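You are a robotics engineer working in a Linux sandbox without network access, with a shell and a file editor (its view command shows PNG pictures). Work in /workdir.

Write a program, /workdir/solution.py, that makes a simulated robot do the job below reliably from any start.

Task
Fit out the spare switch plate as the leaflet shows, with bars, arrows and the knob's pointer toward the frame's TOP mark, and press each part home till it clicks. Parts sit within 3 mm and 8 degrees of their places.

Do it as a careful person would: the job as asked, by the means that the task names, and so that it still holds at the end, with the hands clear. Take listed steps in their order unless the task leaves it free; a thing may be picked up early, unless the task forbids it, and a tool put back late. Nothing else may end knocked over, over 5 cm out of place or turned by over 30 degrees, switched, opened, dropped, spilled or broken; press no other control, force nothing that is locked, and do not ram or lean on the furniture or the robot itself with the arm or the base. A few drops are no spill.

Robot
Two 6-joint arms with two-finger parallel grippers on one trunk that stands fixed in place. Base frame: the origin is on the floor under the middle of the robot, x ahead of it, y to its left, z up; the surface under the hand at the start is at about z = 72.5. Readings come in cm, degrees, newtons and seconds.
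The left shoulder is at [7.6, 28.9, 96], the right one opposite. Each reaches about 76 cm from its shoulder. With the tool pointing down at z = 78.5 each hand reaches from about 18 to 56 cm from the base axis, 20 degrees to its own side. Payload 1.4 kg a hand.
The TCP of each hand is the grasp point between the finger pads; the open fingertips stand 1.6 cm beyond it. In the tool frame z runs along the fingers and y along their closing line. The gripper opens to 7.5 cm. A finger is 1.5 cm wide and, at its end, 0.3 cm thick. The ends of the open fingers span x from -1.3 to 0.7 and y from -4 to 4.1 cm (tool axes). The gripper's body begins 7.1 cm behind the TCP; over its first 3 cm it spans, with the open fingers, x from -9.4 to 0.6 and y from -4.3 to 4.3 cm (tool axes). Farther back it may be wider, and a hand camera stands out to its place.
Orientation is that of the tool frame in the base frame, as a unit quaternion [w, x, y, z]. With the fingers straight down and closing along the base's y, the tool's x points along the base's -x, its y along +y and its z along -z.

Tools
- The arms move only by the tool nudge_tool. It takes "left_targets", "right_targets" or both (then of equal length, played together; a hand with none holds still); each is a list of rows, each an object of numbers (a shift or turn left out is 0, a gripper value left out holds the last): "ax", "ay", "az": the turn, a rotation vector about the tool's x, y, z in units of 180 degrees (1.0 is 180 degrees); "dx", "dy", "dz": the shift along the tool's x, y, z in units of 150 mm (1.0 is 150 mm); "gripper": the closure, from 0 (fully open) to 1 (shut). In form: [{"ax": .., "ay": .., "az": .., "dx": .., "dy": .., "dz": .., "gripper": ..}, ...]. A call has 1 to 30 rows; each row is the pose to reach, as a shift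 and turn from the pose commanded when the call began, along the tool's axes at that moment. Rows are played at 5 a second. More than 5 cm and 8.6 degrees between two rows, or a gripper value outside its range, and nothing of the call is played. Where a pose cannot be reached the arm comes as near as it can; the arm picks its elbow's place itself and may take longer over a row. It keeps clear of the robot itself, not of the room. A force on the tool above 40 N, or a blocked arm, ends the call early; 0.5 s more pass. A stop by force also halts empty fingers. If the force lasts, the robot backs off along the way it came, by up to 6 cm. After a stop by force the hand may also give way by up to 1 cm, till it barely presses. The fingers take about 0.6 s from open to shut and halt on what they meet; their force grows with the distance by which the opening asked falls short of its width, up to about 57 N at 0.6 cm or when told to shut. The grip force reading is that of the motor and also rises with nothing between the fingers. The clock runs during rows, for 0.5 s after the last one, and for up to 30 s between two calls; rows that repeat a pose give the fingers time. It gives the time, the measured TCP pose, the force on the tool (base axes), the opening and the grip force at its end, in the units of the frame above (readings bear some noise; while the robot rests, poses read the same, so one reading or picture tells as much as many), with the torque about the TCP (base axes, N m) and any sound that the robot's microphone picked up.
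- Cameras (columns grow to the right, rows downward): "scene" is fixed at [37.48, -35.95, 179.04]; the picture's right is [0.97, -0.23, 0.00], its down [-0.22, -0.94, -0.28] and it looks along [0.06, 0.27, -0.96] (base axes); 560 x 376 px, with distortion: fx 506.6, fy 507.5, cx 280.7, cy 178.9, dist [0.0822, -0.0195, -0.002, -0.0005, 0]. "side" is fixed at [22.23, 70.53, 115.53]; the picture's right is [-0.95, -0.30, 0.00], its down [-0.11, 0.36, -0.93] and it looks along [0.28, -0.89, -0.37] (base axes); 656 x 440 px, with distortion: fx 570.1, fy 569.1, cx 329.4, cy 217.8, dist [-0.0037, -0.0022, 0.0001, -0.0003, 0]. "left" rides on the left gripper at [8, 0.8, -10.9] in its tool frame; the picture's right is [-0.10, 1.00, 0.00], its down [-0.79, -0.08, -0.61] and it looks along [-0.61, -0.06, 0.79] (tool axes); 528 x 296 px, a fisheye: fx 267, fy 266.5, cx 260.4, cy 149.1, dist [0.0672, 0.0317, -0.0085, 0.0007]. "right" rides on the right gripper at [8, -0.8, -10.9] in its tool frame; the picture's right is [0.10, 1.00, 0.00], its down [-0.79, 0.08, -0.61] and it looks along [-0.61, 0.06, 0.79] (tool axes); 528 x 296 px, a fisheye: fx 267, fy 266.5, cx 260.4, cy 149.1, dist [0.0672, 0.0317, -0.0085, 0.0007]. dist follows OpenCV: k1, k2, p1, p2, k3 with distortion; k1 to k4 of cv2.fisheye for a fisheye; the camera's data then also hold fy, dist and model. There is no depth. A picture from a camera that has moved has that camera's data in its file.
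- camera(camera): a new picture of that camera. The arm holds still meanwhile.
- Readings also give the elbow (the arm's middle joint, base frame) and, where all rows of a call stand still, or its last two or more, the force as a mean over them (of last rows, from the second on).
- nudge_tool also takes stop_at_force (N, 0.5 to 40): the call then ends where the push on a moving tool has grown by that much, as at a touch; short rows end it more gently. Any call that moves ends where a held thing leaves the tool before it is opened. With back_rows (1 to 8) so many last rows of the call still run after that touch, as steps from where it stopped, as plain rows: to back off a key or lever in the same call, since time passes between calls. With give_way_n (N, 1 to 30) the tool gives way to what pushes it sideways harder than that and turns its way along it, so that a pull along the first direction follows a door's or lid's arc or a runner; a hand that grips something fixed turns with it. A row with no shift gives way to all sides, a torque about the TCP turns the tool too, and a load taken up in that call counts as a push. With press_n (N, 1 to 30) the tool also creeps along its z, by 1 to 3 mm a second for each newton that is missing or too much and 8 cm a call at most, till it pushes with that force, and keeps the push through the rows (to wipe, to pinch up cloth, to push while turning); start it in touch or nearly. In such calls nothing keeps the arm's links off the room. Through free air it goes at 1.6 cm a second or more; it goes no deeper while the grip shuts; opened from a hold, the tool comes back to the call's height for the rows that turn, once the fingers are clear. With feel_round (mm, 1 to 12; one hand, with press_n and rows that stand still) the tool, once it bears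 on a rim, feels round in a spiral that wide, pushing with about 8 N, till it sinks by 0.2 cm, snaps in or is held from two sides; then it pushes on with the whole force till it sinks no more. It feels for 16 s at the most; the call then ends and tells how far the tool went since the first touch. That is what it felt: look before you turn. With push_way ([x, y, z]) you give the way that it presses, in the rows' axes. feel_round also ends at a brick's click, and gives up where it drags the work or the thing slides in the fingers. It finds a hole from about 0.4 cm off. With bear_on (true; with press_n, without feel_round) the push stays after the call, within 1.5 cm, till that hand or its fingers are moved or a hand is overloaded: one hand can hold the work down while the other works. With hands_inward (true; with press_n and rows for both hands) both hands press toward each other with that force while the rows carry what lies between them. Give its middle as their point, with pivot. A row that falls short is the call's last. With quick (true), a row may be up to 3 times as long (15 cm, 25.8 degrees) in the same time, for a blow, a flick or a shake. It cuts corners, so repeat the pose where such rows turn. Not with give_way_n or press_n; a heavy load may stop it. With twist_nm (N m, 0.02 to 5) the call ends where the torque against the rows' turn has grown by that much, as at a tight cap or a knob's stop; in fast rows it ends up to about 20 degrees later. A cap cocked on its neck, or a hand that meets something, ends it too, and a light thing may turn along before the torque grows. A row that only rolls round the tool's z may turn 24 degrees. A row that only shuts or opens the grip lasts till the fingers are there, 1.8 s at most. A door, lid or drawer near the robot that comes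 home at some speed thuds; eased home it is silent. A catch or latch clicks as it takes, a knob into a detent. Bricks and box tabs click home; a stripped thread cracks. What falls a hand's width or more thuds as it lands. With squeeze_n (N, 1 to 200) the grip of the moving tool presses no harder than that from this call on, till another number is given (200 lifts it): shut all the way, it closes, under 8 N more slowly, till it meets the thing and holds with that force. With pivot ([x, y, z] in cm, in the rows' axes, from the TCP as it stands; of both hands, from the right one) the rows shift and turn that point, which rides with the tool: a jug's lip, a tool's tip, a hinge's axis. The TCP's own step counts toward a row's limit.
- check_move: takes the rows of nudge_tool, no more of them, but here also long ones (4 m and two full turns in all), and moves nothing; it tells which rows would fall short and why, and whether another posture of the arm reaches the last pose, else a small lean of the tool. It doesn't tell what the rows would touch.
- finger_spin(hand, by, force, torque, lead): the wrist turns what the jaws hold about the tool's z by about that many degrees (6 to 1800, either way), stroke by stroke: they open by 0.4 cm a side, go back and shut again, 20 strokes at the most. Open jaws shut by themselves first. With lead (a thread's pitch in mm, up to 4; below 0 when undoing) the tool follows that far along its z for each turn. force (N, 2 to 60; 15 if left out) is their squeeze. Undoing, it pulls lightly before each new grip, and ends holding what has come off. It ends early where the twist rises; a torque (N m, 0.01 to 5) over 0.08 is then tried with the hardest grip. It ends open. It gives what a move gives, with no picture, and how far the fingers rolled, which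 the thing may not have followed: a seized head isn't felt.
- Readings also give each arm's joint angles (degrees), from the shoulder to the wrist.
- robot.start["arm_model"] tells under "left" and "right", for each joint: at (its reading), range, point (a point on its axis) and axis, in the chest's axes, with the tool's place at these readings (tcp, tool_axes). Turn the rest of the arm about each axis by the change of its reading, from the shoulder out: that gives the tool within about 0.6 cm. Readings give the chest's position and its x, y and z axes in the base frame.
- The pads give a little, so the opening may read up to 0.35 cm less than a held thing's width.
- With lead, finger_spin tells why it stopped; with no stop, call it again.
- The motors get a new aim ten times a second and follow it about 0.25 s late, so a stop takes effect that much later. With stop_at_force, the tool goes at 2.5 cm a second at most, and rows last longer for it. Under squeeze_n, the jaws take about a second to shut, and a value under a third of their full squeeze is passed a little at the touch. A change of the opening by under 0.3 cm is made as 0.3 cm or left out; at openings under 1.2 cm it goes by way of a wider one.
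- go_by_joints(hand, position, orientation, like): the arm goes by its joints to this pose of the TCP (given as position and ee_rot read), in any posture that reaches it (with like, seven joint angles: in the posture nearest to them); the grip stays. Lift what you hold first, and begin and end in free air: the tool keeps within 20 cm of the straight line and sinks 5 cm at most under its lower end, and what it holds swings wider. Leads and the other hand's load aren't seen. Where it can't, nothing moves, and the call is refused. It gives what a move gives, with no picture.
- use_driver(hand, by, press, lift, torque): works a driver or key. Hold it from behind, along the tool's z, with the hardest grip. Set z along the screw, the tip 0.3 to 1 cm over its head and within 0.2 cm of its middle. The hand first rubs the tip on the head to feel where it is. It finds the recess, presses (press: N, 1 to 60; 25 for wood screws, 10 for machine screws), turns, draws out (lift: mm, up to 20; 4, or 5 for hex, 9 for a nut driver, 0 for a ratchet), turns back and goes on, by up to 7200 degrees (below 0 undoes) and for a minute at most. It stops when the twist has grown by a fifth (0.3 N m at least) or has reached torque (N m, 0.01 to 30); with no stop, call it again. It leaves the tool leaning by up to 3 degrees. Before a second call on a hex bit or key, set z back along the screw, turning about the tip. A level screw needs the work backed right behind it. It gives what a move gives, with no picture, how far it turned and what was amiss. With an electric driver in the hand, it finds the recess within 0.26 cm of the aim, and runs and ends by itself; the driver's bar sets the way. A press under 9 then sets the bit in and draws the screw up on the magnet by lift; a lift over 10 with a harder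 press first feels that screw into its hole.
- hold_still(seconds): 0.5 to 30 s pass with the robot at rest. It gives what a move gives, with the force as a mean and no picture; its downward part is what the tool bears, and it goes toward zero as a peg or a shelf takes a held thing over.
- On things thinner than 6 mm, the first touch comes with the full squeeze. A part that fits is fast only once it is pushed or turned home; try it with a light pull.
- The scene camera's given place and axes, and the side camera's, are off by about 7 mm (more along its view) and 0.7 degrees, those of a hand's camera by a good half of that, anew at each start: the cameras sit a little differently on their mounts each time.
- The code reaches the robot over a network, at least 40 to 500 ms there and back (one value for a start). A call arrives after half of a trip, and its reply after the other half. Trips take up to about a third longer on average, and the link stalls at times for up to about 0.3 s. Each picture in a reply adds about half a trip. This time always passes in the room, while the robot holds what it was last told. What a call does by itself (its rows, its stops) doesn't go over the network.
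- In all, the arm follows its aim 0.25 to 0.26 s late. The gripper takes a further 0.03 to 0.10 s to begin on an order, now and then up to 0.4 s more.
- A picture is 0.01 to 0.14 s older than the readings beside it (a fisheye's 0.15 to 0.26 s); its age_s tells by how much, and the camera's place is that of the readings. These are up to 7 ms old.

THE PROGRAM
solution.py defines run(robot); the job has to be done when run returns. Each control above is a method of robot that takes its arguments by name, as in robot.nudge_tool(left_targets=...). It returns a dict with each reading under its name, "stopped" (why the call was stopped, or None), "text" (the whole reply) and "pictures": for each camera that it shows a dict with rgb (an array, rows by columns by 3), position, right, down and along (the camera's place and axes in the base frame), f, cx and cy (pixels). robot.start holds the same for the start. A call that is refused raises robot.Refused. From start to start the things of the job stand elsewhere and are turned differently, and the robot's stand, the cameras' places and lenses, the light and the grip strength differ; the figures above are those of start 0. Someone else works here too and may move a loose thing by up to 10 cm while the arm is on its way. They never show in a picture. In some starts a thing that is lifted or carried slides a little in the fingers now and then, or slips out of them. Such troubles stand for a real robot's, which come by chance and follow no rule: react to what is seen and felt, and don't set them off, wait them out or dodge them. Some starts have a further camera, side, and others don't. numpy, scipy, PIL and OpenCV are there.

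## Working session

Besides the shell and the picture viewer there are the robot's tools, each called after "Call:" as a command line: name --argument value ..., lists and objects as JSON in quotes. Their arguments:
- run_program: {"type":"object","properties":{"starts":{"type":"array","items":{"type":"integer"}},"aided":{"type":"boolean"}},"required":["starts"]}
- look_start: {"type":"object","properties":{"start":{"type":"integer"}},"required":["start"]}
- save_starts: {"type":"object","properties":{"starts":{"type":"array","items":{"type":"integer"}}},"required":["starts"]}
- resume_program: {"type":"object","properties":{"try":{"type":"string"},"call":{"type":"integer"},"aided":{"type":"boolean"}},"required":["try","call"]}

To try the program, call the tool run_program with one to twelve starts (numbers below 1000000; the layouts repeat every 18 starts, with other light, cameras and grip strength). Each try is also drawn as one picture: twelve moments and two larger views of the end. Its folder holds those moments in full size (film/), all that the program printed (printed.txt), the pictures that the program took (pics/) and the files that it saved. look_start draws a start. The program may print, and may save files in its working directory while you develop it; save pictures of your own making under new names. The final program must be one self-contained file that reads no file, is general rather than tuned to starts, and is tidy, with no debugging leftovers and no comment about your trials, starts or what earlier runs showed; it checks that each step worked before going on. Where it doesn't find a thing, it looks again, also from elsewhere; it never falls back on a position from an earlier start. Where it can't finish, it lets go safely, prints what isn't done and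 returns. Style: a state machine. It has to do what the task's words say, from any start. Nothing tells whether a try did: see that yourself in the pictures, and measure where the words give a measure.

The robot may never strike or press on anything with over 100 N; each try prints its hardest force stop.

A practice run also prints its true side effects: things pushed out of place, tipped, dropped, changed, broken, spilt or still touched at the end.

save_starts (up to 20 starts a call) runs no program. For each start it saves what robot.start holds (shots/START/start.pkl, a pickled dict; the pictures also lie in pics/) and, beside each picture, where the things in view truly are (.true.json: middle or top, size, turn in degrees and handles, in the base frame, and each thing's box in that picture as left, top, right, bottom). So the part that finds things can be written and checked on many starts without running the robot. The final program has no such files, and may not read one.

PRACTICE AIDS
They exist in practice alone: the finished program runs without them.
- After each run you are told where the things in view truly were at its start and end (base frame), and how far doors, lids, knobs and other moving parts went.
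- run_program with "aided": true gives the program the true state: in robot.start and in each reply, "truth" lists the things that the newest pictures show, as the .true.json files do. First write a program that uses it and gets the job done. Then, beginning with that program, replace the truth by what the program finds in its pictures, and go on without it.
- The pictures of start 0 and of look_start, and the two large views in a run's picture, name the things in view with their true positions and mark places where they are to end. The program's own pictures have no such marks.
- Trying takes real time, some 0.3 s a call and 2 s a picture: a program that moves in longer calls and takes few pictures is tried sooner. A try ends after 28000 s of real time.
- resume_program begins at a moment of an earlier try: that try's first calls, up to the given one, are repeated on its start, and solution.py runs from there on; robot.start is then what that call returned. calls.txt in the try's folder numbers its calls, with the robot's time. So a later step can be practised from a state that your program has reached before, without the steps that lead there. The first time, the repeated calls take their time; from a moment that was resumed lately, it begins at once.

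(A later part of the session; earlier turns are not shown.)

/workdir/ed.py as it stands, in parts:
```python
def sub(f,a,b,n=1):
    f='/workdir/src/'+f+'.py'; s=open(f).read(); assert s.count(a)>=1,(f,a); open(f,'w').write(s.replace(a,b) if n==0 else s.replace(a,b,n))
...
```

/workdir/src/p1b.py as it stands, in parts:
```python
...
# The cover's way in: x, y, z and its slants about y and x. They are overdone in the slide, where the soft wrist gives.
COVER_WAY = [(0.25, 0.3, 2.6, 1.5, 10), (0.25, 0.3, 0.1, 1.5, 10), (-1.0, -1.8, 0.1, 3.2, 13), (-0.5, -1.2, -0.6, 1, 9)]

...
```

```bash
cd /workdir && python3 - <<'E'
from ed import *
sub('p1b',"COVER_WAY = [(0.25, 0.3, 2.6, 1.5, 10), (0.25, 0.3, 0.1, 1.5, 10), (-1.0, -1.8, 0.1, 3.2, 13), (-0.5, -1.2, -0.6, 1, 9)]","COVER_WAY = [(0.35, 0.3, 2.6, 2, 10), (0.35, 0.3, 0.1, 2, 10), (-1.5, -2.0, 0.1, 4.2, 13), (-0.8, -1.3, -0.6, 1.5, 9)]")
E
./go.sh "troubles=8,repeat=9"; cat x/rec.py; cat src/p5.py src/p5b.py
```

```text
2022 solution.py
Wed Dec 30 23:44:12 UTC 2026

import pickle, time, os
np.set_printoptions(precision=2,suppress=True,linewidth=200)
S6=np.array([1,1,1,57.3,57.3,57.3])
def flush():
    rc=[l for l in LOG if l[0]=='recheck']
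    if rc: print('    recheck',' '.join(f'{l[1]}:{l[2]}/{l[3]}' for l in sorted(rc,key=lambda l:l[2])[:4]))
    for l in LOG:
        if l[0]!='recheck': print('   ',*l)
    LOG.clear()
def say(*a): flush(); print(*a)
class Recorder:
    """dev only"""
    def __init__(s,robot): s.r=robot; s.start=robot.start; s.Refused=robot.Refused; s.n=0; s.log=[]; s.t=robot.start['t']
    def __getattr__(s,n):
        def call(**kw):
            r=getattr(s.r,n)(**kw); s.n+=1; s.log.append((n,kw,{k:v for k,v in r.items() if k!='pictures'})); s.t=r.get('t',s.t)
            odd={k:v for k,v in r.items() if k not in('t','pictures','text','stopped') and not k.startswith(('left_','right_','chest')) and 'joints allow' not in k and k!='stops so far'}
            if odd and n!='camera': LOG.append(('ODD',s.n,odd))
            return r
        return call
    def save(s): pickle.dump(s.log,open('rec.pkl','wb'))
def bright(img): return (np.clip(img[...,::-1]/255*1.4,0,1)**.75*255).astype(np.uint8)
def overlay(view,items,scale=2):
    im=cv2.resize(bright(view.image),None,fx=scale,fy=scale,interpolation=cv2.INTER_CUBIC); scene=[(s,inv(view.T)@T) for s,T in items]
    for i,(sh,T) in enumerate(scene):
        idx,n=visible_edges(view,scene,i,.3)
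        for u in view.project(xf(T,sh.edge[idx])): cv2.circle(im,tuple(np.round(((u+.5)*scale-.5)*8).astype(int)),5,(0,255,0) if i==0 else (0,0,255),-1,cv2.LINE_AA,3)
    return im
_refine=Bench.refine
def refine(s,arm,view,bodies,*a,**k):
    g=_refine(s,arm,view,bodies,*a,**k); cv2.imwrite(f'o{s.robot.n:04d}.jpg',overlay(view,[(b.shape,b.T) for b in bodies])[:470,150:900]); return g
Bench.refine=refine
_hv=Bench.hand_view
def hand_view(s,arm): s.last=_hv(s,arm); return s.last
Bench.hand_view=hand_view
_mh=Bench.measure_held
def measure_held(s):
    try: return _mh(s)
    finally: cv2.imwrite(f'o{s.robot.n:04d}.jpg',overlay(s.last,[(SHAPES[s.held.name],s.held.arm.tool@s.held.T)])[:470,150:900])
Bench.measure_held=measure_held
def keep(job,state):
    b=job.bench; h=b.held and (b.held.arm.hand,)+tuple(b.held[1:]); os.makedirs('st',exist_ok=True)
    pickle.dump(dict(things=b.things,seated=b.seated,tc=b.table_colours,se=b.scene_error,rig=b.rig.__dict__,held=h,aims={k:a.aim for k,a in b.arms.items()},n=b.robot.n,state=state,
        name=job.name,arm=job.arm and job.arm.hand,way=job.way,counts=job.counts,shunned=[tuple(p) for p in job.shunned]),open(f'st/{b.robot.n}.pkl','wb'))
def restore(job,path):
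    d=pickle.load(open(path,'rb')); b=job.bench; b.things.update(d['things']); b.seated,b.table_colours,b.scene_error=d['seated'],d['tc'],d['se']; b.rig.__dict__.update(d['rig'])
    h=d['held']; b.held=h and Held(b.arms[h[0]],*h[1:]); b.robot.n=d['n']
    for k,a in b.arms.items(): a.aim=d['aims'][k]
    job.name,job.arm,job.way,job.counts,job.shunned=d['name'],b.arms.get(d['arm']),d['way'],d['counts'],[p[:2] for p in d['shunned']]
    if job.name and h: job.plan=Plan(b.rig,job.name,b.things,job.shunned)
    return getattr(job,d['state'])
def werr(A,B):
    """B relative to A in world axes"""
    return np.r_[B[:3,3]-A[:3,3],np.degrees(rotvec(B[:3,:3]@A[:3,:3].T))]
class Stop(Exception): pass
CFG={}
def traced(name):
    f=getattr(Job,name)
    def g(s):
        say(f'[{s.bench.robot.n} t={s.bench.robot.t:.0f} cpu={time.process_time():.0f}] {s.name} {name}'); keep(s,name)
        if name=='recover':
            CFG['troubles']=CFG.get('troubles',99)-1
            if CFG['troubles']<0: raise Stop
        if (s.name,name)==CFG.get('until') or s.counts[name]>CFG.get('repeat',99): raise Stop
        try: return f(s)
        finally: flush()
    g.__name__=name; setattr(Job,name,g)
for _n in [n for n in vars(Job) if n[0]!='_' and callable(getattr(Job,n)) and getattr(Job,n).__code__.co_argcount==1 and n not in ('offset','lies_on_table','misplaced','clicked') and not isinstance(vars(Job)[n],property)]: traced(_n)
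import builtins,re
LINES=[]
AB=dict(calibrate='CAL',choose='',survey='sv',sweep='SWEEP',look='lk',grasp='gr',fetch='FETCH',carry='ca',set_down='sd',gauge='ga',insert='in',press='pr',check='ck',recover='RECOVER',finish='FIN')
def summary(lines,every=False):
    out=[]; cur=None; line=''
    plain=lambda line: re.fullmatch(r' (sv lk gr ca( sd lk gr ca)?( ga)? in pr \* ck|CAL.0.)',line.split(':',1)[1])
    for l in lines:
        m=re.match(r'\[(\d+) t=(\d+) cpu=(\d+)\] (.*) (\w+)$',l)
        if m:
            n,t,cpu,name,st=m.groups()
            if st=='choose': continue
            if name!=cur:
                if line and (every or not plain(line)): out.append(line)
                cur=name; line=f'{name} @{n}:'
            a=AB.get(st,st); line+=' '+a+(f'({n})' if a.isupper() or line.split().count(a)>=1+(st in('look','grasp','carry')) else '')
        elif l.startswith('    ODD'): line+=' *' if "'snap'" in l else '' if 'left the tool' in l else ' {'+l.strip()[4:70]+'}'
        elif not l.startswith(' '): line+=' <'+l.strip().replace('; the commanded pose is now the measured one','')[:90]+'>'
    return '\n'.join(out+[line])
def run(robot):
    global print
    print=lambda *a: LINES.append(' '.join(map(str,a)))
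    robot=Recorder(robot); job=Job(robot)
    try: job.run(restore(job,'/workdir/runs/%s/st/%d.pkl'%CFG['resume']) if 'resume' in CFG else job.calibrate)
    except Stop: say('STOPPED')
    finally: flush(); robot.save(); open('log.txt','w').write('\n'.join(LINES)+'\n'); builtins.print(summary(LINES))


# ---------------------------------------------------------------- the arms

class Rig:
    """Kalman filter on the errors of the robot, in a world that is tied to the frame.

    The robot's stand has a shift and a turn. Each arm has joint offsets, a shift of its shoulder, a twist of its
    camera, and further joint offsets that hold only near one posture.
    """
    JOINTS, SHOULDER, MOUNT, LOCAL = np.arange(6), np.arange(6, 9), np.arange(9, 15), np.arange(15, 21)
    LOCAL_SPREAD = np.array([0.1, 0.15, 0.2, 0.25, 0.3, 0.3])
    FIRST = {'left': 3, 'right': 24}

    def __init__(self):
        arm = np.r_[0.7, 1.2, 1.5, 2.5, 2.0, 2.5, 0.7, 0.5, 0.35, 0.25, 0.25, 0.45, [0.008] * 3, self.LOCAL_SPREAD]
        self.x, self.P = np.zeros(45), np.diag(np.r_[1.8, 1.8, 0.5, arm, arm] ** 2)
        self.postures = {}

    def errors(self, hand, x=None):
        """Pose of the arm's base, offsets of its joints, and the camera's pose on the tool."""
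        x = self.x if x is None else x
        own = x[self.FIRST[hand]:]
        base = shift(x[0], x[1]) @ turn('z', x[2]) @ pose(p=own[self.SHOULDER])
        return base, own[self.JOINTS] + own[self.LOCAL], MOUNTS[hand] @ twist(own[self.MOUNT])

    def tool(self, hand, q, x=None):
        base, offsets, _ = self.errors(hand, x)
        return base @ forward(hand, q + offsets)

    def camera(self, hand, q, x=None):
        return self.tool(hand, q, x) @ self.errors(hand, x)[2]

    def joints(self, hand, T):
        """The joint angles to ask for, to bring the tool truly to these poses."""
        base, offsets, _ = self.errors(hand)
        return joints(hand, inv(base) @ T) - offsets

    def move_on(self, hand, q):
        """Forgets as much of the local offsets as the posture has changed."""
        kept = 0.9 * np.exp(-np.linalg.norm(q - self.postures.get(hand, q)) / 30)
        self.postures[hand], local = q, self.FIRST[hand] + self.LOCAL
        self.x[local] *= kept
        self.P[local] *= kept
        self.P[:, local] *= kept
        self.P[local, local] += (1 - kept ** 2) * self.LOCAL_SPREAD ** 2

    def doubt(self, hand):
        """Allows for larger local offsets than usual."""
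        local = self.FIRST[hand] + self.LOCAL
        self.P[local, local] += (3 * self.LOCAL_SPREAD) ** 2

    def expect(self, model):
        """The pose that a model of the errors gives, its Jacobian and its information."""
        T = model(self.x)
        J = np.array([between(T, model(self.x + step)) for step in 1e-4 * np.eye(len(self.x))]).T / 1e-4
        return T, J, np.linalg.inv(J @ self.P @ J.T + 1e-10 * np.eye(6))

    def learn(self, model, T, information):
        """Takes in a pose that was fitted under the model's own prior, and what the picture told of it."""
        _, J, prior = self.expect(model)
        gain = self.P @ J.T @ prior
        for _ in range(3):
            self.x = self.x + gain @ between(model(self.x), T)
        information = information @ np.linalg.inv(np.eye(6) + np.linalg.inv(sigmas(*[0.04] * 3, *[0.12] * 3)) @ information)
        self.P = self.P - gain @ (np.linalg.inv(prior) - np.linalg.inv(prior + information)) @ gain.T


class Trouble(Exception):
    """A step did not work."""


def paced(hand, path, length, angle):
    """As few of a dense path's postures as keep each row within a length and an angle. A nearly straight elbow goes slower."""
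    path = within_limits(path)
    poses, changes = forward(hand, path), np.abs(np.diff(path, axis=0))
    steps = inv(poses[:-1]) @ poses[1:]
    changes[:, 2] *= 1 + np.maximum(42 - path[1:, 2], 0) / 6
    turns = np.maximum(np.degrees(np.linalg.norm(rotvec(steps[:, :3, :3]), axis=1)), changes.max(1))
    costs = np.maximum(np.linalg.norm(steps[:, :3, 3], axis=1) / length, turns / angle)
    spent = np.r_[0, np.cumsum(costs + 1e-9)]
    marks = np.linspace(0, spent[-1], int(spent[-1]) + 2)[1:]
    return np.stack([np.interp(marks, spent, joint) for joint in path.T], 1)


class Arm:
    """One arm. Poses that it takes and gives are true ones, as far as the rig knows."""
    SHAKE = np.outer(np.repeat([0.6, -0.48, 0.36, -0.26, 0.17, -0.09, 0], 2), [0.7, 1, -1, 1, 1, 1])

    def __init__(self, robot, rig, hand):
        self.robot, self.rig, self.hand, self.clicks = robot, rig, hand, 0
        self.note(robot.start)
        self.aim = self.q

    def note(self, reply):
        w, x, y, z = reply[self.hand + '_ee_rot']
        self.q = joints(self.hand, pose(Rotation.from_quat([x, y, z, w]).as_matrix(), reply[self.hand + '_position']))
        self.opening, self.reply = reply[self.hand + '_gripper_width'], reply
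        self.clicks += any(sound in str(reply.get('heard')) for sound in ('snap', 'click'))

    @property
    def tool(self):
        return self.rig.tool(self.hand, self.q)

    @property
    def aimed(self):
        return self.rig.tool(self.hand, self.aim)

    def rest(self):
        """Waits till the arm stands still."""
        for _ in range(6):
            before = self.q
            self.note(self.robot.hold_still(seconds=0.5))
            if np.abs(self.q - before).max() < 0.15:
                break

    def play(self, path, opening=None, lag=3.0):
        """Plays postures as rows. If the arm is stopped or lags too far, it aims at where it has got to."""
        for first in range(0, len(path), 30):
            part = within_limits(np.array(path[first:first + 30]))
            start = forward(self.hand, self.aim)
            rows = [dict(zip(('dx', 'dy', 'dz', 'ax', 'ay', 'az'), (between(start, T) / np.repeat([15, np.pi], 3)).tolist()))
                    for T in forward(self.hand, part)]
            if opening is not None:
                rows = [dict(row, gripper=float(np.clip(1 - opening / 7.5, 0, 1))) for row in rows]
            self.note(self.robot.nudge_tool(**{self.hand + '_targets': rows}))
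            self.aim, stopped = part[-1], self.reply['stopped']
            if not stopped and apart(self.aimed, self.tool)[0] > lag:
                self.rest()
            if stopped or apart(self.aimed, self.tool)[0] > lag:
                self.aim = self.q
                raise Trouble(stopped or f'the {self.hand} arm fell short')

    def straight(self, A, B):
        """Dense postures along the straight way between two poses."""
        return self.rig.joints(self.hand, A @ twist(np.linspace(0, 1, 25)[:, None] * between(A, B)))

    def line(self, *poses, step=2.0, shake=0.0):
        """Goes straight from pose to pose. A fading shake at the end frees the joints from their friction."""
        legs = [paced(self.hand, self.straight(A, B), step, 5) for A, B in zip((self.aimed,) + poses, poses)]
        self.play(np.vstack(legs + [legs[-1][-1] + shake * self.SHAKE] * bool(shake)))

    def settle(self, T, within=0.3):
        """Goes the short way to a pose in free air, and takes the place where it comes to rest for its aim."""
        for _ in range(4):
            self.line(T, step=1.2, shake=0.9)
            self.rest()
            self.aim = self.q
            miss = apart(T, self.tool)[0]
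            LOG.append(('settle', (T - self.tool)[:3, 3]))
            if not within < miss < 1:
                break

    def relax(self):
        """Takes back whatever the arm presses with."""
        self.play(paced(self.hand, np.linspace(self.aim, self.q, 25), 2.5, 6))

    def press(self, point, forces):
        """Presses straight down with a point of the tool, harder and harder till it clicks."""
        clicks = self.clicks
        with contextlib.suppress(Trouble):
            for force in forces:
                aim = pushing(self.hand, self.q, point, -force * UP)
                self.play(paced(self.hand, np.linspace(self.aim, aim, 25), 1.2, 4), lag=np.inf)
                LOG.append(('press', force, xf(self.tool, point), self.reply[self.hand + '_contact_force'], self.clicks - clicks))
                if self.clicks > clicks:
                    break
        with contextlib.suppress(Trouble):
            self.relax()

    def grip(self, opening):
        self.play([self.aim] * 4, opening)


# ---------------------------------------------------------------- grips and plans

def thinned(points, cell):
    return points[np.unique((points / cell).round(), axis=0, return_index=True)[1]]


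class Relief:
    """The heights of the things on the table, on a fine grid."""
    CORNER, CELL, SIZE = np.array([10.0, -70.0]), 0.1, np.array([760, 1400])
    TIPS = np.vstack([FINGER.corners, thinned(FINGER.edge[FINGER.edge[:, 2] > -2.5], 0.7), thinned(FINGER.edge[FINGER.edge[:, 2] < -2.5], 2)])
    BULK = np.vstack([HAND.corners, thinned(np.vstack([HAND.edge, HAND.spots]), 2.5)])
    BULK = BULK[BULK[:, 2] > -15]

    def __init__(self, bodies):
        self.heights, self.maps = np.full(self.SIZE, TABLE, np.float32), {}
        for corners in sorted((xf(T, corners) for shape, T in bodies for corners, _ in shape.solids), key=lambda c: c[:, 2].max()):
            cells = ((corners[:, :2] - self.CORNER) / self.CELL).round().astype(np.int32)
            cv2.fillConvexPoly(self.heights, cv2.convexHull(cells[:, ::-1].copy()), corners[:, 2].max())

    def under(self, points, margin):
        """The greatest height within a margin round each point."""
        if margin not in self.maps:
            self.maps[margin] = cv2.dilate(self.heights, np.ones((2 * round(margin / self.CELL) + 1,) * 2, np.uint8))
        i, j = np.moveaxis(np.clip((points[..., :2] - self.CORNER) / self.CELL + 0.5, 0, self.SIZE - 1).astype(int), -1, 0)
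        return self.maps[margin][i, j]

    def gap(self, points, margin):
        return (points[..., 2] - self.under(points, margin)).min(-1)

    def tool_gap(self, tools, openings, margin):
        """How far the gripper could sink from each of these poses."""
        gaps = [self.gap(xf(tools, self.BULK), margin + 1.0)]
        for s in (1, -1):
            finger = tools.copy()
            finger[:, :3, 3] += tools[:, :3, 1] * np.reshape(openings, (-1, 1)) * s / 2
            gaps.append(self.gap(xf(finger, self.TIPS * (1, s, 1)), margin))
        return np.min(gaps, axis=0)

    def free_spots(self, count=3):
        """Places near the robot with room round them, the best first."""
        room = cv2.distanceTransform((self.heights < TABLE + 0.2).astype(np.uint8), cv2.DIST_L2, 3) * self.CELL
        spots = np.mgrid[29:47:1.0, -36:37:1.0].reshape(2, -1).T
        worth = np.minimum(room[tuple(((spots - self.CORNER) / self.CELL).astype(int).T)], 9)
        worth -= 0.1 * np.abs(spots[:, 1]) + 0.15 * np.abs(spots[:, 0] - 35)
        chosen = []
        for _ in range(count):
            chosen.append(spots[worth.argmax()])
            worth[np.linalg.norm(spots - chosen[-1], axis=1) < 12] = -np.inf
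        return np.c_[chosen, np.full(count, TABLE)]


Handle = collections.namedtuple('Handle', 'closing width points bites cost')
Pick = collections.namedtuple('Pick', 'hand tool grip width')
X, Y, Z = np.eye(3)
RIM = (BODY + FACE) / 2
ROLLS = np.arange(-180, 180, 7.5)
SIDES = (1, -1)


def round_handles(width, z, bites, cost):
    return [Handle(turn('z', angle)[:3, 0], width, [(0, 0, z)], bites, cost) for angle in range(0, 180, 15)]


def rail_handle(side, lean):
    """A pinch of the cover's long rail so shallow that the inner finger stays above the modules."""
    closing = np.array([0, side * np.cos(np.radians(lean)), -np.sin(np.radians(lean))])
    width = closing @ (0, side * 2.12, -0.6)
    return Handle(closing, width, [(x, side * 2.33, 0.6) + closing * width / 2 for x in (-3.5, -1.2, 0, 1.2, 3.5)],
                  (0.35 + 0.005 * lean,), 0.03 * abs(lean - 10))


def across(z, bite, cost, offsets=(0,)):
    return Handle(Z, z, [(x, y, z / 2) for x in (-0.25, 0.25) for y in offsets], (bite,), cost)


NARROW = [Handle(Y, 4.47, [(x, 0, RIM) for x in (-0.35, 0, 0.35)], (0.5, 0.9), 0), Handle(X, 2.16, [(0, 0, RIM)], (0.8,), 0.3),
          Handle(Y, 3.76, [(0, 0, 0.7)], (0.7,), 0.5), Handle(Y, 3.76, [(x, 0, 0.4) for x in (-0.4, 0.4)], (0.3,), 2.5)]
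WIDE = [Handle(Y, 4.47, [(x, 0, RIM) for x in (-1, 0, 1)], (0.8,), 0), Handle(X, 4.41, [(0, y, RIM) for y in (-1, 0, 1)], (0.8,), 0.1),
        Handle(Y, 3.76, [(0, 0, 0.7)], (0.7,), 0.5), Handle(X, 4.02, [(0, 0, 0.7)], (0.7,), 0.5)]
HANDLES = {
    'socket': WIDE, 'regulator': WIDE,
    'switch': NARROW + [across(BOSS, 0.6, 0.5), across(BOSS, 0.3, 2.5, (-1.2, 1.2))],
    'blank': NARROW + [across(FACE, 0.6, 0.5), across(FACE, 0.3, 2.5, (-1.2, 1.2))],
    'cover': [rail_handle(side, lean) for side in (1, -1) for lean in (0, 8, 16, 24, 32)],
    'rocker': [Handle(Y, 4.4, [(0, 0, 0.5)], (0.15, 0.3), 0), Handle(X, 2.1, [(0, y, 0.5) for y in (-1.3, 0, 1.3)], (0.15, 0.3), 0.5)],
    'guard': [Handle(Y, 0.52, [(0, 0, 1.55)], (0.2, 0.4), 0)] + round_handles(4.0, 0.8, (0.45,), 1.0),
    'knob': round_handles(2.36, 0.9, (0.45,), 0) + round_handles(2.36, 1.15, (0.25,), 2) + [across(1.48, 0.7, 0.5)],
}


class Grips:
    """Ways to hold a thing: tool poses in its axes, with widths and costs. Along a row they roll about the closing line."""

    def __init__(self, poses, widths, costs):
        self.poses = np.array(poses)
        self.widths, self.costs = [np.broadcast_to(np.reshape(values, (len(poses), -1)), self.poses.shape[:2]) for values in (widths, costs)]


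@functools.lru_cache(None)
def grips_of(name):
    shape, rows = SHAPES[name], []
    for closing, width, points, bites, cost in HANDLES[kind(name)]:
        for point, bite, sign in itertools.product(points, bites, (1, -1)):
            poses = pose(align(Y, sign * closing), point) @ turn('y', ROLLS) @ shift(-0.05, 0, bite - TIP)
            skin = np.vstack([Relief.BULK] + [(Relief.TIPS + (0, width / 2 + 0.1, 0)) * (1, s, 1) for s in (1, -1)])
            clear = shape.depth(xf(poses, skin).reshape(-1, 3)).reshape(len(poses), -1).min(1) > 0
            off_centre = np.linalg.norm(np.subtract(point, np.mean(points, axis=0)))
            rows.append((poses, width, np.where(clear, cost + 0.2 * off_centre + 0.5 * (max(bites) - bite), np.inf)))
    return Grips(*zip(*rows))


def leaning(costs):
    """Costs of setting down, where a thing may be let go at a slant from which it falls onto its foot."""
    return np.min([np.roll(costs, k, axis=-1) + 0.3 * k * k for k in range(-2, 3)], axis=0)


def pitch_of(tools):
    """By how many degrees the camera's side of the tool hangs down; the more, the flatter its view."""
    return np.degrees(np.arcsin(np.clip(-tools[..., 2, 0], 0, 1)))


class Plan:
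    """The cheapest way of a part to its seat, by way of set-downs on the table where it needs them.

    It shuns the hands and tool poses with which a step has failed.
    """
    MOVE, PLAY = 3.0, 1.3

    def __init__(self, rig, name, things, shunned):
        self.rig, self.name, self.shape, self.grips, self.shunned = rig, name, SHAPES[name], grips_of(name), shunned
        self.around = Relief([(SHAPES[other], T) for other, T in things.items() if other != name])
        self.seat = seat_of(name, things)
        rests = (self.shape.rests[:, None] @ self.shape.twins).reshape(-1, 4, 4)
        rests = rests[np.sort(np.unique(rests[:, 2].round(2) + 0.0, axis=0, return_index=True)[1])][:1 if name == 'cover' else None]
        yaws = turn('z', np.arange(0, 360, 30))
        stops = (pose(p=self.around.free_spots())[:, None, None] @ yaws[:, None] @ rests).reshape(-1, 4, 4)
        self.stops = stops[self.around.gap(xf(stops, self.shape.edge), 1.0) > -0.1]
        seating = self.MOVE + self.seating(self.grips).min((1, 2))
        self.onward = seating
        efforts = self.efforts(self.stops, self.grips, self.around)
        setting = leaning(efforts)
        for _ in range(3):
            self.to_go = (efforts + self.grips.costs + self.onward[:, None]).min((0, 2, 3))
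            self.onward = np.minimum(seating, self.MOVE + (setting + self.to_go[:, None, None]).min(1, initial=np.inf))
        self.everything = Relief([(SHAPES[other], T) for other, T in things.items()])

    def efforts(self, places, grips, relief, play=PLAY, margin=0.3, least=0.12):
        """For each hand, place of the part and grip: what it costs to be there, infinite where the hand cannot."""
        tools = places[:, None, None] @ grips.poses
        costs = np.full((len(SHOULDERS),) + tools.shape[:3], np.inf)
        index = np.argwhere((tools[..., 2, 2] < -0.55) & np.isfinite(grips.costs))
        tools, widths = tools[tuple(index.T)], grips.widths[tuple(index.T[1:])]
        q = np.array([self.rig.joints(hand, tools) for hand in SHOULDERS])
        keep = (leeway(q).max(0) > 3) & clear_of_stand(tools)
        index, tools, q = index[keep], tools[keep], q[:, keep]
        gap, slack = relief.tool_gap(tools, np.minimum(widths[keep] + play, 7.5), margin), leeway(q)
        cost = (np.degrees(np.arccos(np.minimum(-tools[:, 2, 2], 1))) / 35) ** 2 + (pitch_of(tools) / 40) ** 2 + 3 * np.maximum(0.45 - gap, 0)
        cost = cost + np.maximum(14 - slack, 0) ** 2 / 60 + np.maximum(37 - q[..., 2], 0) ** 2 / 16
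        for hand, tool in self.shunned:
            alike = ((tools * tool)[:, :3, :3].sum((1, 2)) > 2.9) & (np.linalg.norm((tools - tool)[:, :3, 3], axis=1) < 4)
            cost[list(SHOULDERS).index(hand)] += 2 * alike
        costs[(slice(None), *index.T)] = np.where((slack > 3) & (gap > least), cost, np.inf)
        return costs

    def seating(self, grips, least=0.02):
        """The costs of seating the part, for each hand, side that it comes from, turn that leaves it alike, and grip."""
        fit, twins, small = FITS[self.name], self.shape.twins, self.name in CAPS
        entries = [self.seat @ shift(z=-1.5 if small else -1.0) @ way_in(self.name, side)[0] @ twins for side in SIDES]
        costs = np.stack([self.efforts(entry, grips, self.around, 0, 0, least) for entry in entries], 1)
        costs += self.efforts(self.seat @ shift(z=fit.low) @ twins, grips, self.around, 0.4, 0, least)[:, None]
        tools = twins[:, None, None] @ grips.poses
        costs += (np.maximum(pitch_of(tools) - 18, 0) / (5 if small else 14)) ** 2
        if self.name == 'cover':
            costs = np.where(np.multiply.outer(SIDES, (tools @ shift(z=TIP))[..., 1, 3]) < 0, costs, np.inf)
        return costs

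    def first_grip(self, T):
        """The best Pick of the part where it lies, or None. It may meet the part askew, for the fingers turn it as they shut."""
        swivels = np.outer([0, 1, -1, 2, -2], [0, 0, 0, 0, 0, 0.2])
        stretches = RANDOM.normal(size=(300, 6)) * [0.15, 0.15, 0.15, 0.05, 0.05, 0.25]
        pivot = shift(*xf(T, self.shape.centre))
        for twists in (swivels, stretches):
            places = pivot @ twist(twists) @ inv(pivot) @ T
            costs = self.efforts(places, self.grips, self.everything) + self.grips.costs + self.onward[:, None]
            costs += np.linalg.norm(twists * [4, 4, 4, 20, 20, 10], axis=1)[:, None, None] * max(1, self.shape.radius / 5)
            h, k, m, a = np.unravel_index(costs.argmin(), costs.shape)
            if np.isfinite(costs.min()):
                return Pick(list(SHOULDERS)[h], places[k] @ self.grips.poses[m, a], self.grips.poses[m, a], self.grips.widths[m, a])

    def drag(self, T):
        """The hand whose shut fingers can draw the part to a better place, their first pose, and the shift; or None.

        They hook its far edge, which cannot tip it, or else they lie on its top.
        """
        outline, middle = xf(T, thinned(self.shape.edge, 0.3)), xf(T, self.shape.centre)
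        shifts = np.array([turn('z', angle)[:3, 0] * length for angle in range(0, 360, 10) for length in (4, 7, 11, 16, 24)])
        steps = np.linspace(0, 1, 17)[:, None, None] * shifts
        free = (self.around.gap(outline + steps[3:, :, None], 0.4) > -0.1).all(0) & (middle[0] + shifts[:, 0] < max(middle[0] + 0.1, 60))
        if not free.any():
            return None
        shifts, steps = shifts[free], steps[:, free]
        taking = [self.efforts(pose(p=shifts) @ about(middle, rot(angle * UP)) @ T, self.grips, self.around) for angle in (0, 0.5, 1)]
        taking = np.minimum((taking + self.grips.costs + self.onward[:, None]).min((1, 3, 4)), 30).mean(0)
        heading, tilt, roll, hooks = np.array(list(itertools.product(range(0, 360, 10), range(25, 66, 5), (-90, 90), (0, 1)))).T
        away = turn('z', heading)[:, :3, 0]
        tips = middle + away * (hooks * (((outline - middle) @ away.T).max(0) + 0.7))[:, None]
        tools = pose(p=tips) @ turn('z', heading) @ turn('y', -tilt) @ DOWN @ turn('z', roll) @ shift(z=-TIP)
        tools[:, 2, 3] -= self.everything.tool_gap(tools, 0, 0)
        skews = np.degrees(np.arccos(np.clip(-away @ unit(shifts).T, -1, 1)))
        common = taking + 0.25 * np.linalg.norm(shifts, axis=1) + np.where(hooks[:, None], (skews / 15) ** 2, 6) + (tilt[:, None] / 35) ** 2
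        options = []
        for hand, shoulder in SHOULDERS.items():
            slack = leeway(self.rig.joints(hand, pose(p=steps[::16, None]) @ tools[:, None])).min(0)
            costs = common + np.maximum(14 - slack, 0) ** 2 / 30 + 0.15 * np.linalg.norm(middle + shifts - shoulder, axis=1)
            options += [(costs[j, k], hand, j, k) for j, k in np.argwhere((slack > 3) & ((skews < 25) | (hooks[:, None] == 0)))]
        for _, hand, j, k in sorted(options):
            poses = pose(p=steps[:, k]) @ tools[j]
            if ((self.around.tool_gap(poses, 0, 0.5) > 0.3) & clear_of_stand(poses) & (leeway(self.rig.joints(hand, poses)) > 3)).all():
                return hand, tools[j], shifts[k]
        return None

    def destination(self, hand, grip, width, may_seat):
        """The poses that take the part in this grip into its seat; or else its one pose on the table; or none."""
        h, rolls, fit = list(SHOULDERS).index(hand), np.arange(-2, 3), FITS[self.name]
        seating = self.seating(Grips([[grip]], width, 0), fit.low - fit.caught)[h, :, :, 0, 0]
        rolled = grip @ shift(z=TIP - 0.6) @ turn('y', 7.5 * rolls) @ shift(z=0.6 - TIP)
        setting = self.efforts(self.stops, Grips([rolled], width, 0), self.around, least=-0.4)[h, :, 0]
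        setting += 0.3 * rolls ** 2 + np.minimum(self.to_go, 50)[:, None]
        if may_seat and seating.min() < setting.min(initial=np.inf) + 2:
            side, twin = np.unravel_index(seating.argmin(), seating.shape)
            return self.seat @ way_in(self.name, SIDES[side]) @ self.shape.twins[twin]
        if np.isfinite(setting.min(initial=np.inf)):
            k, a = np.unravel_index(setting.argmin(), setting.shape)
            T = self.stops[k] @ rolled[a] @ inv(grip)
            return [shift(z=TABLE - xf(T, self.shape.corners)[:, 2].min()) @ T]
        return []
```

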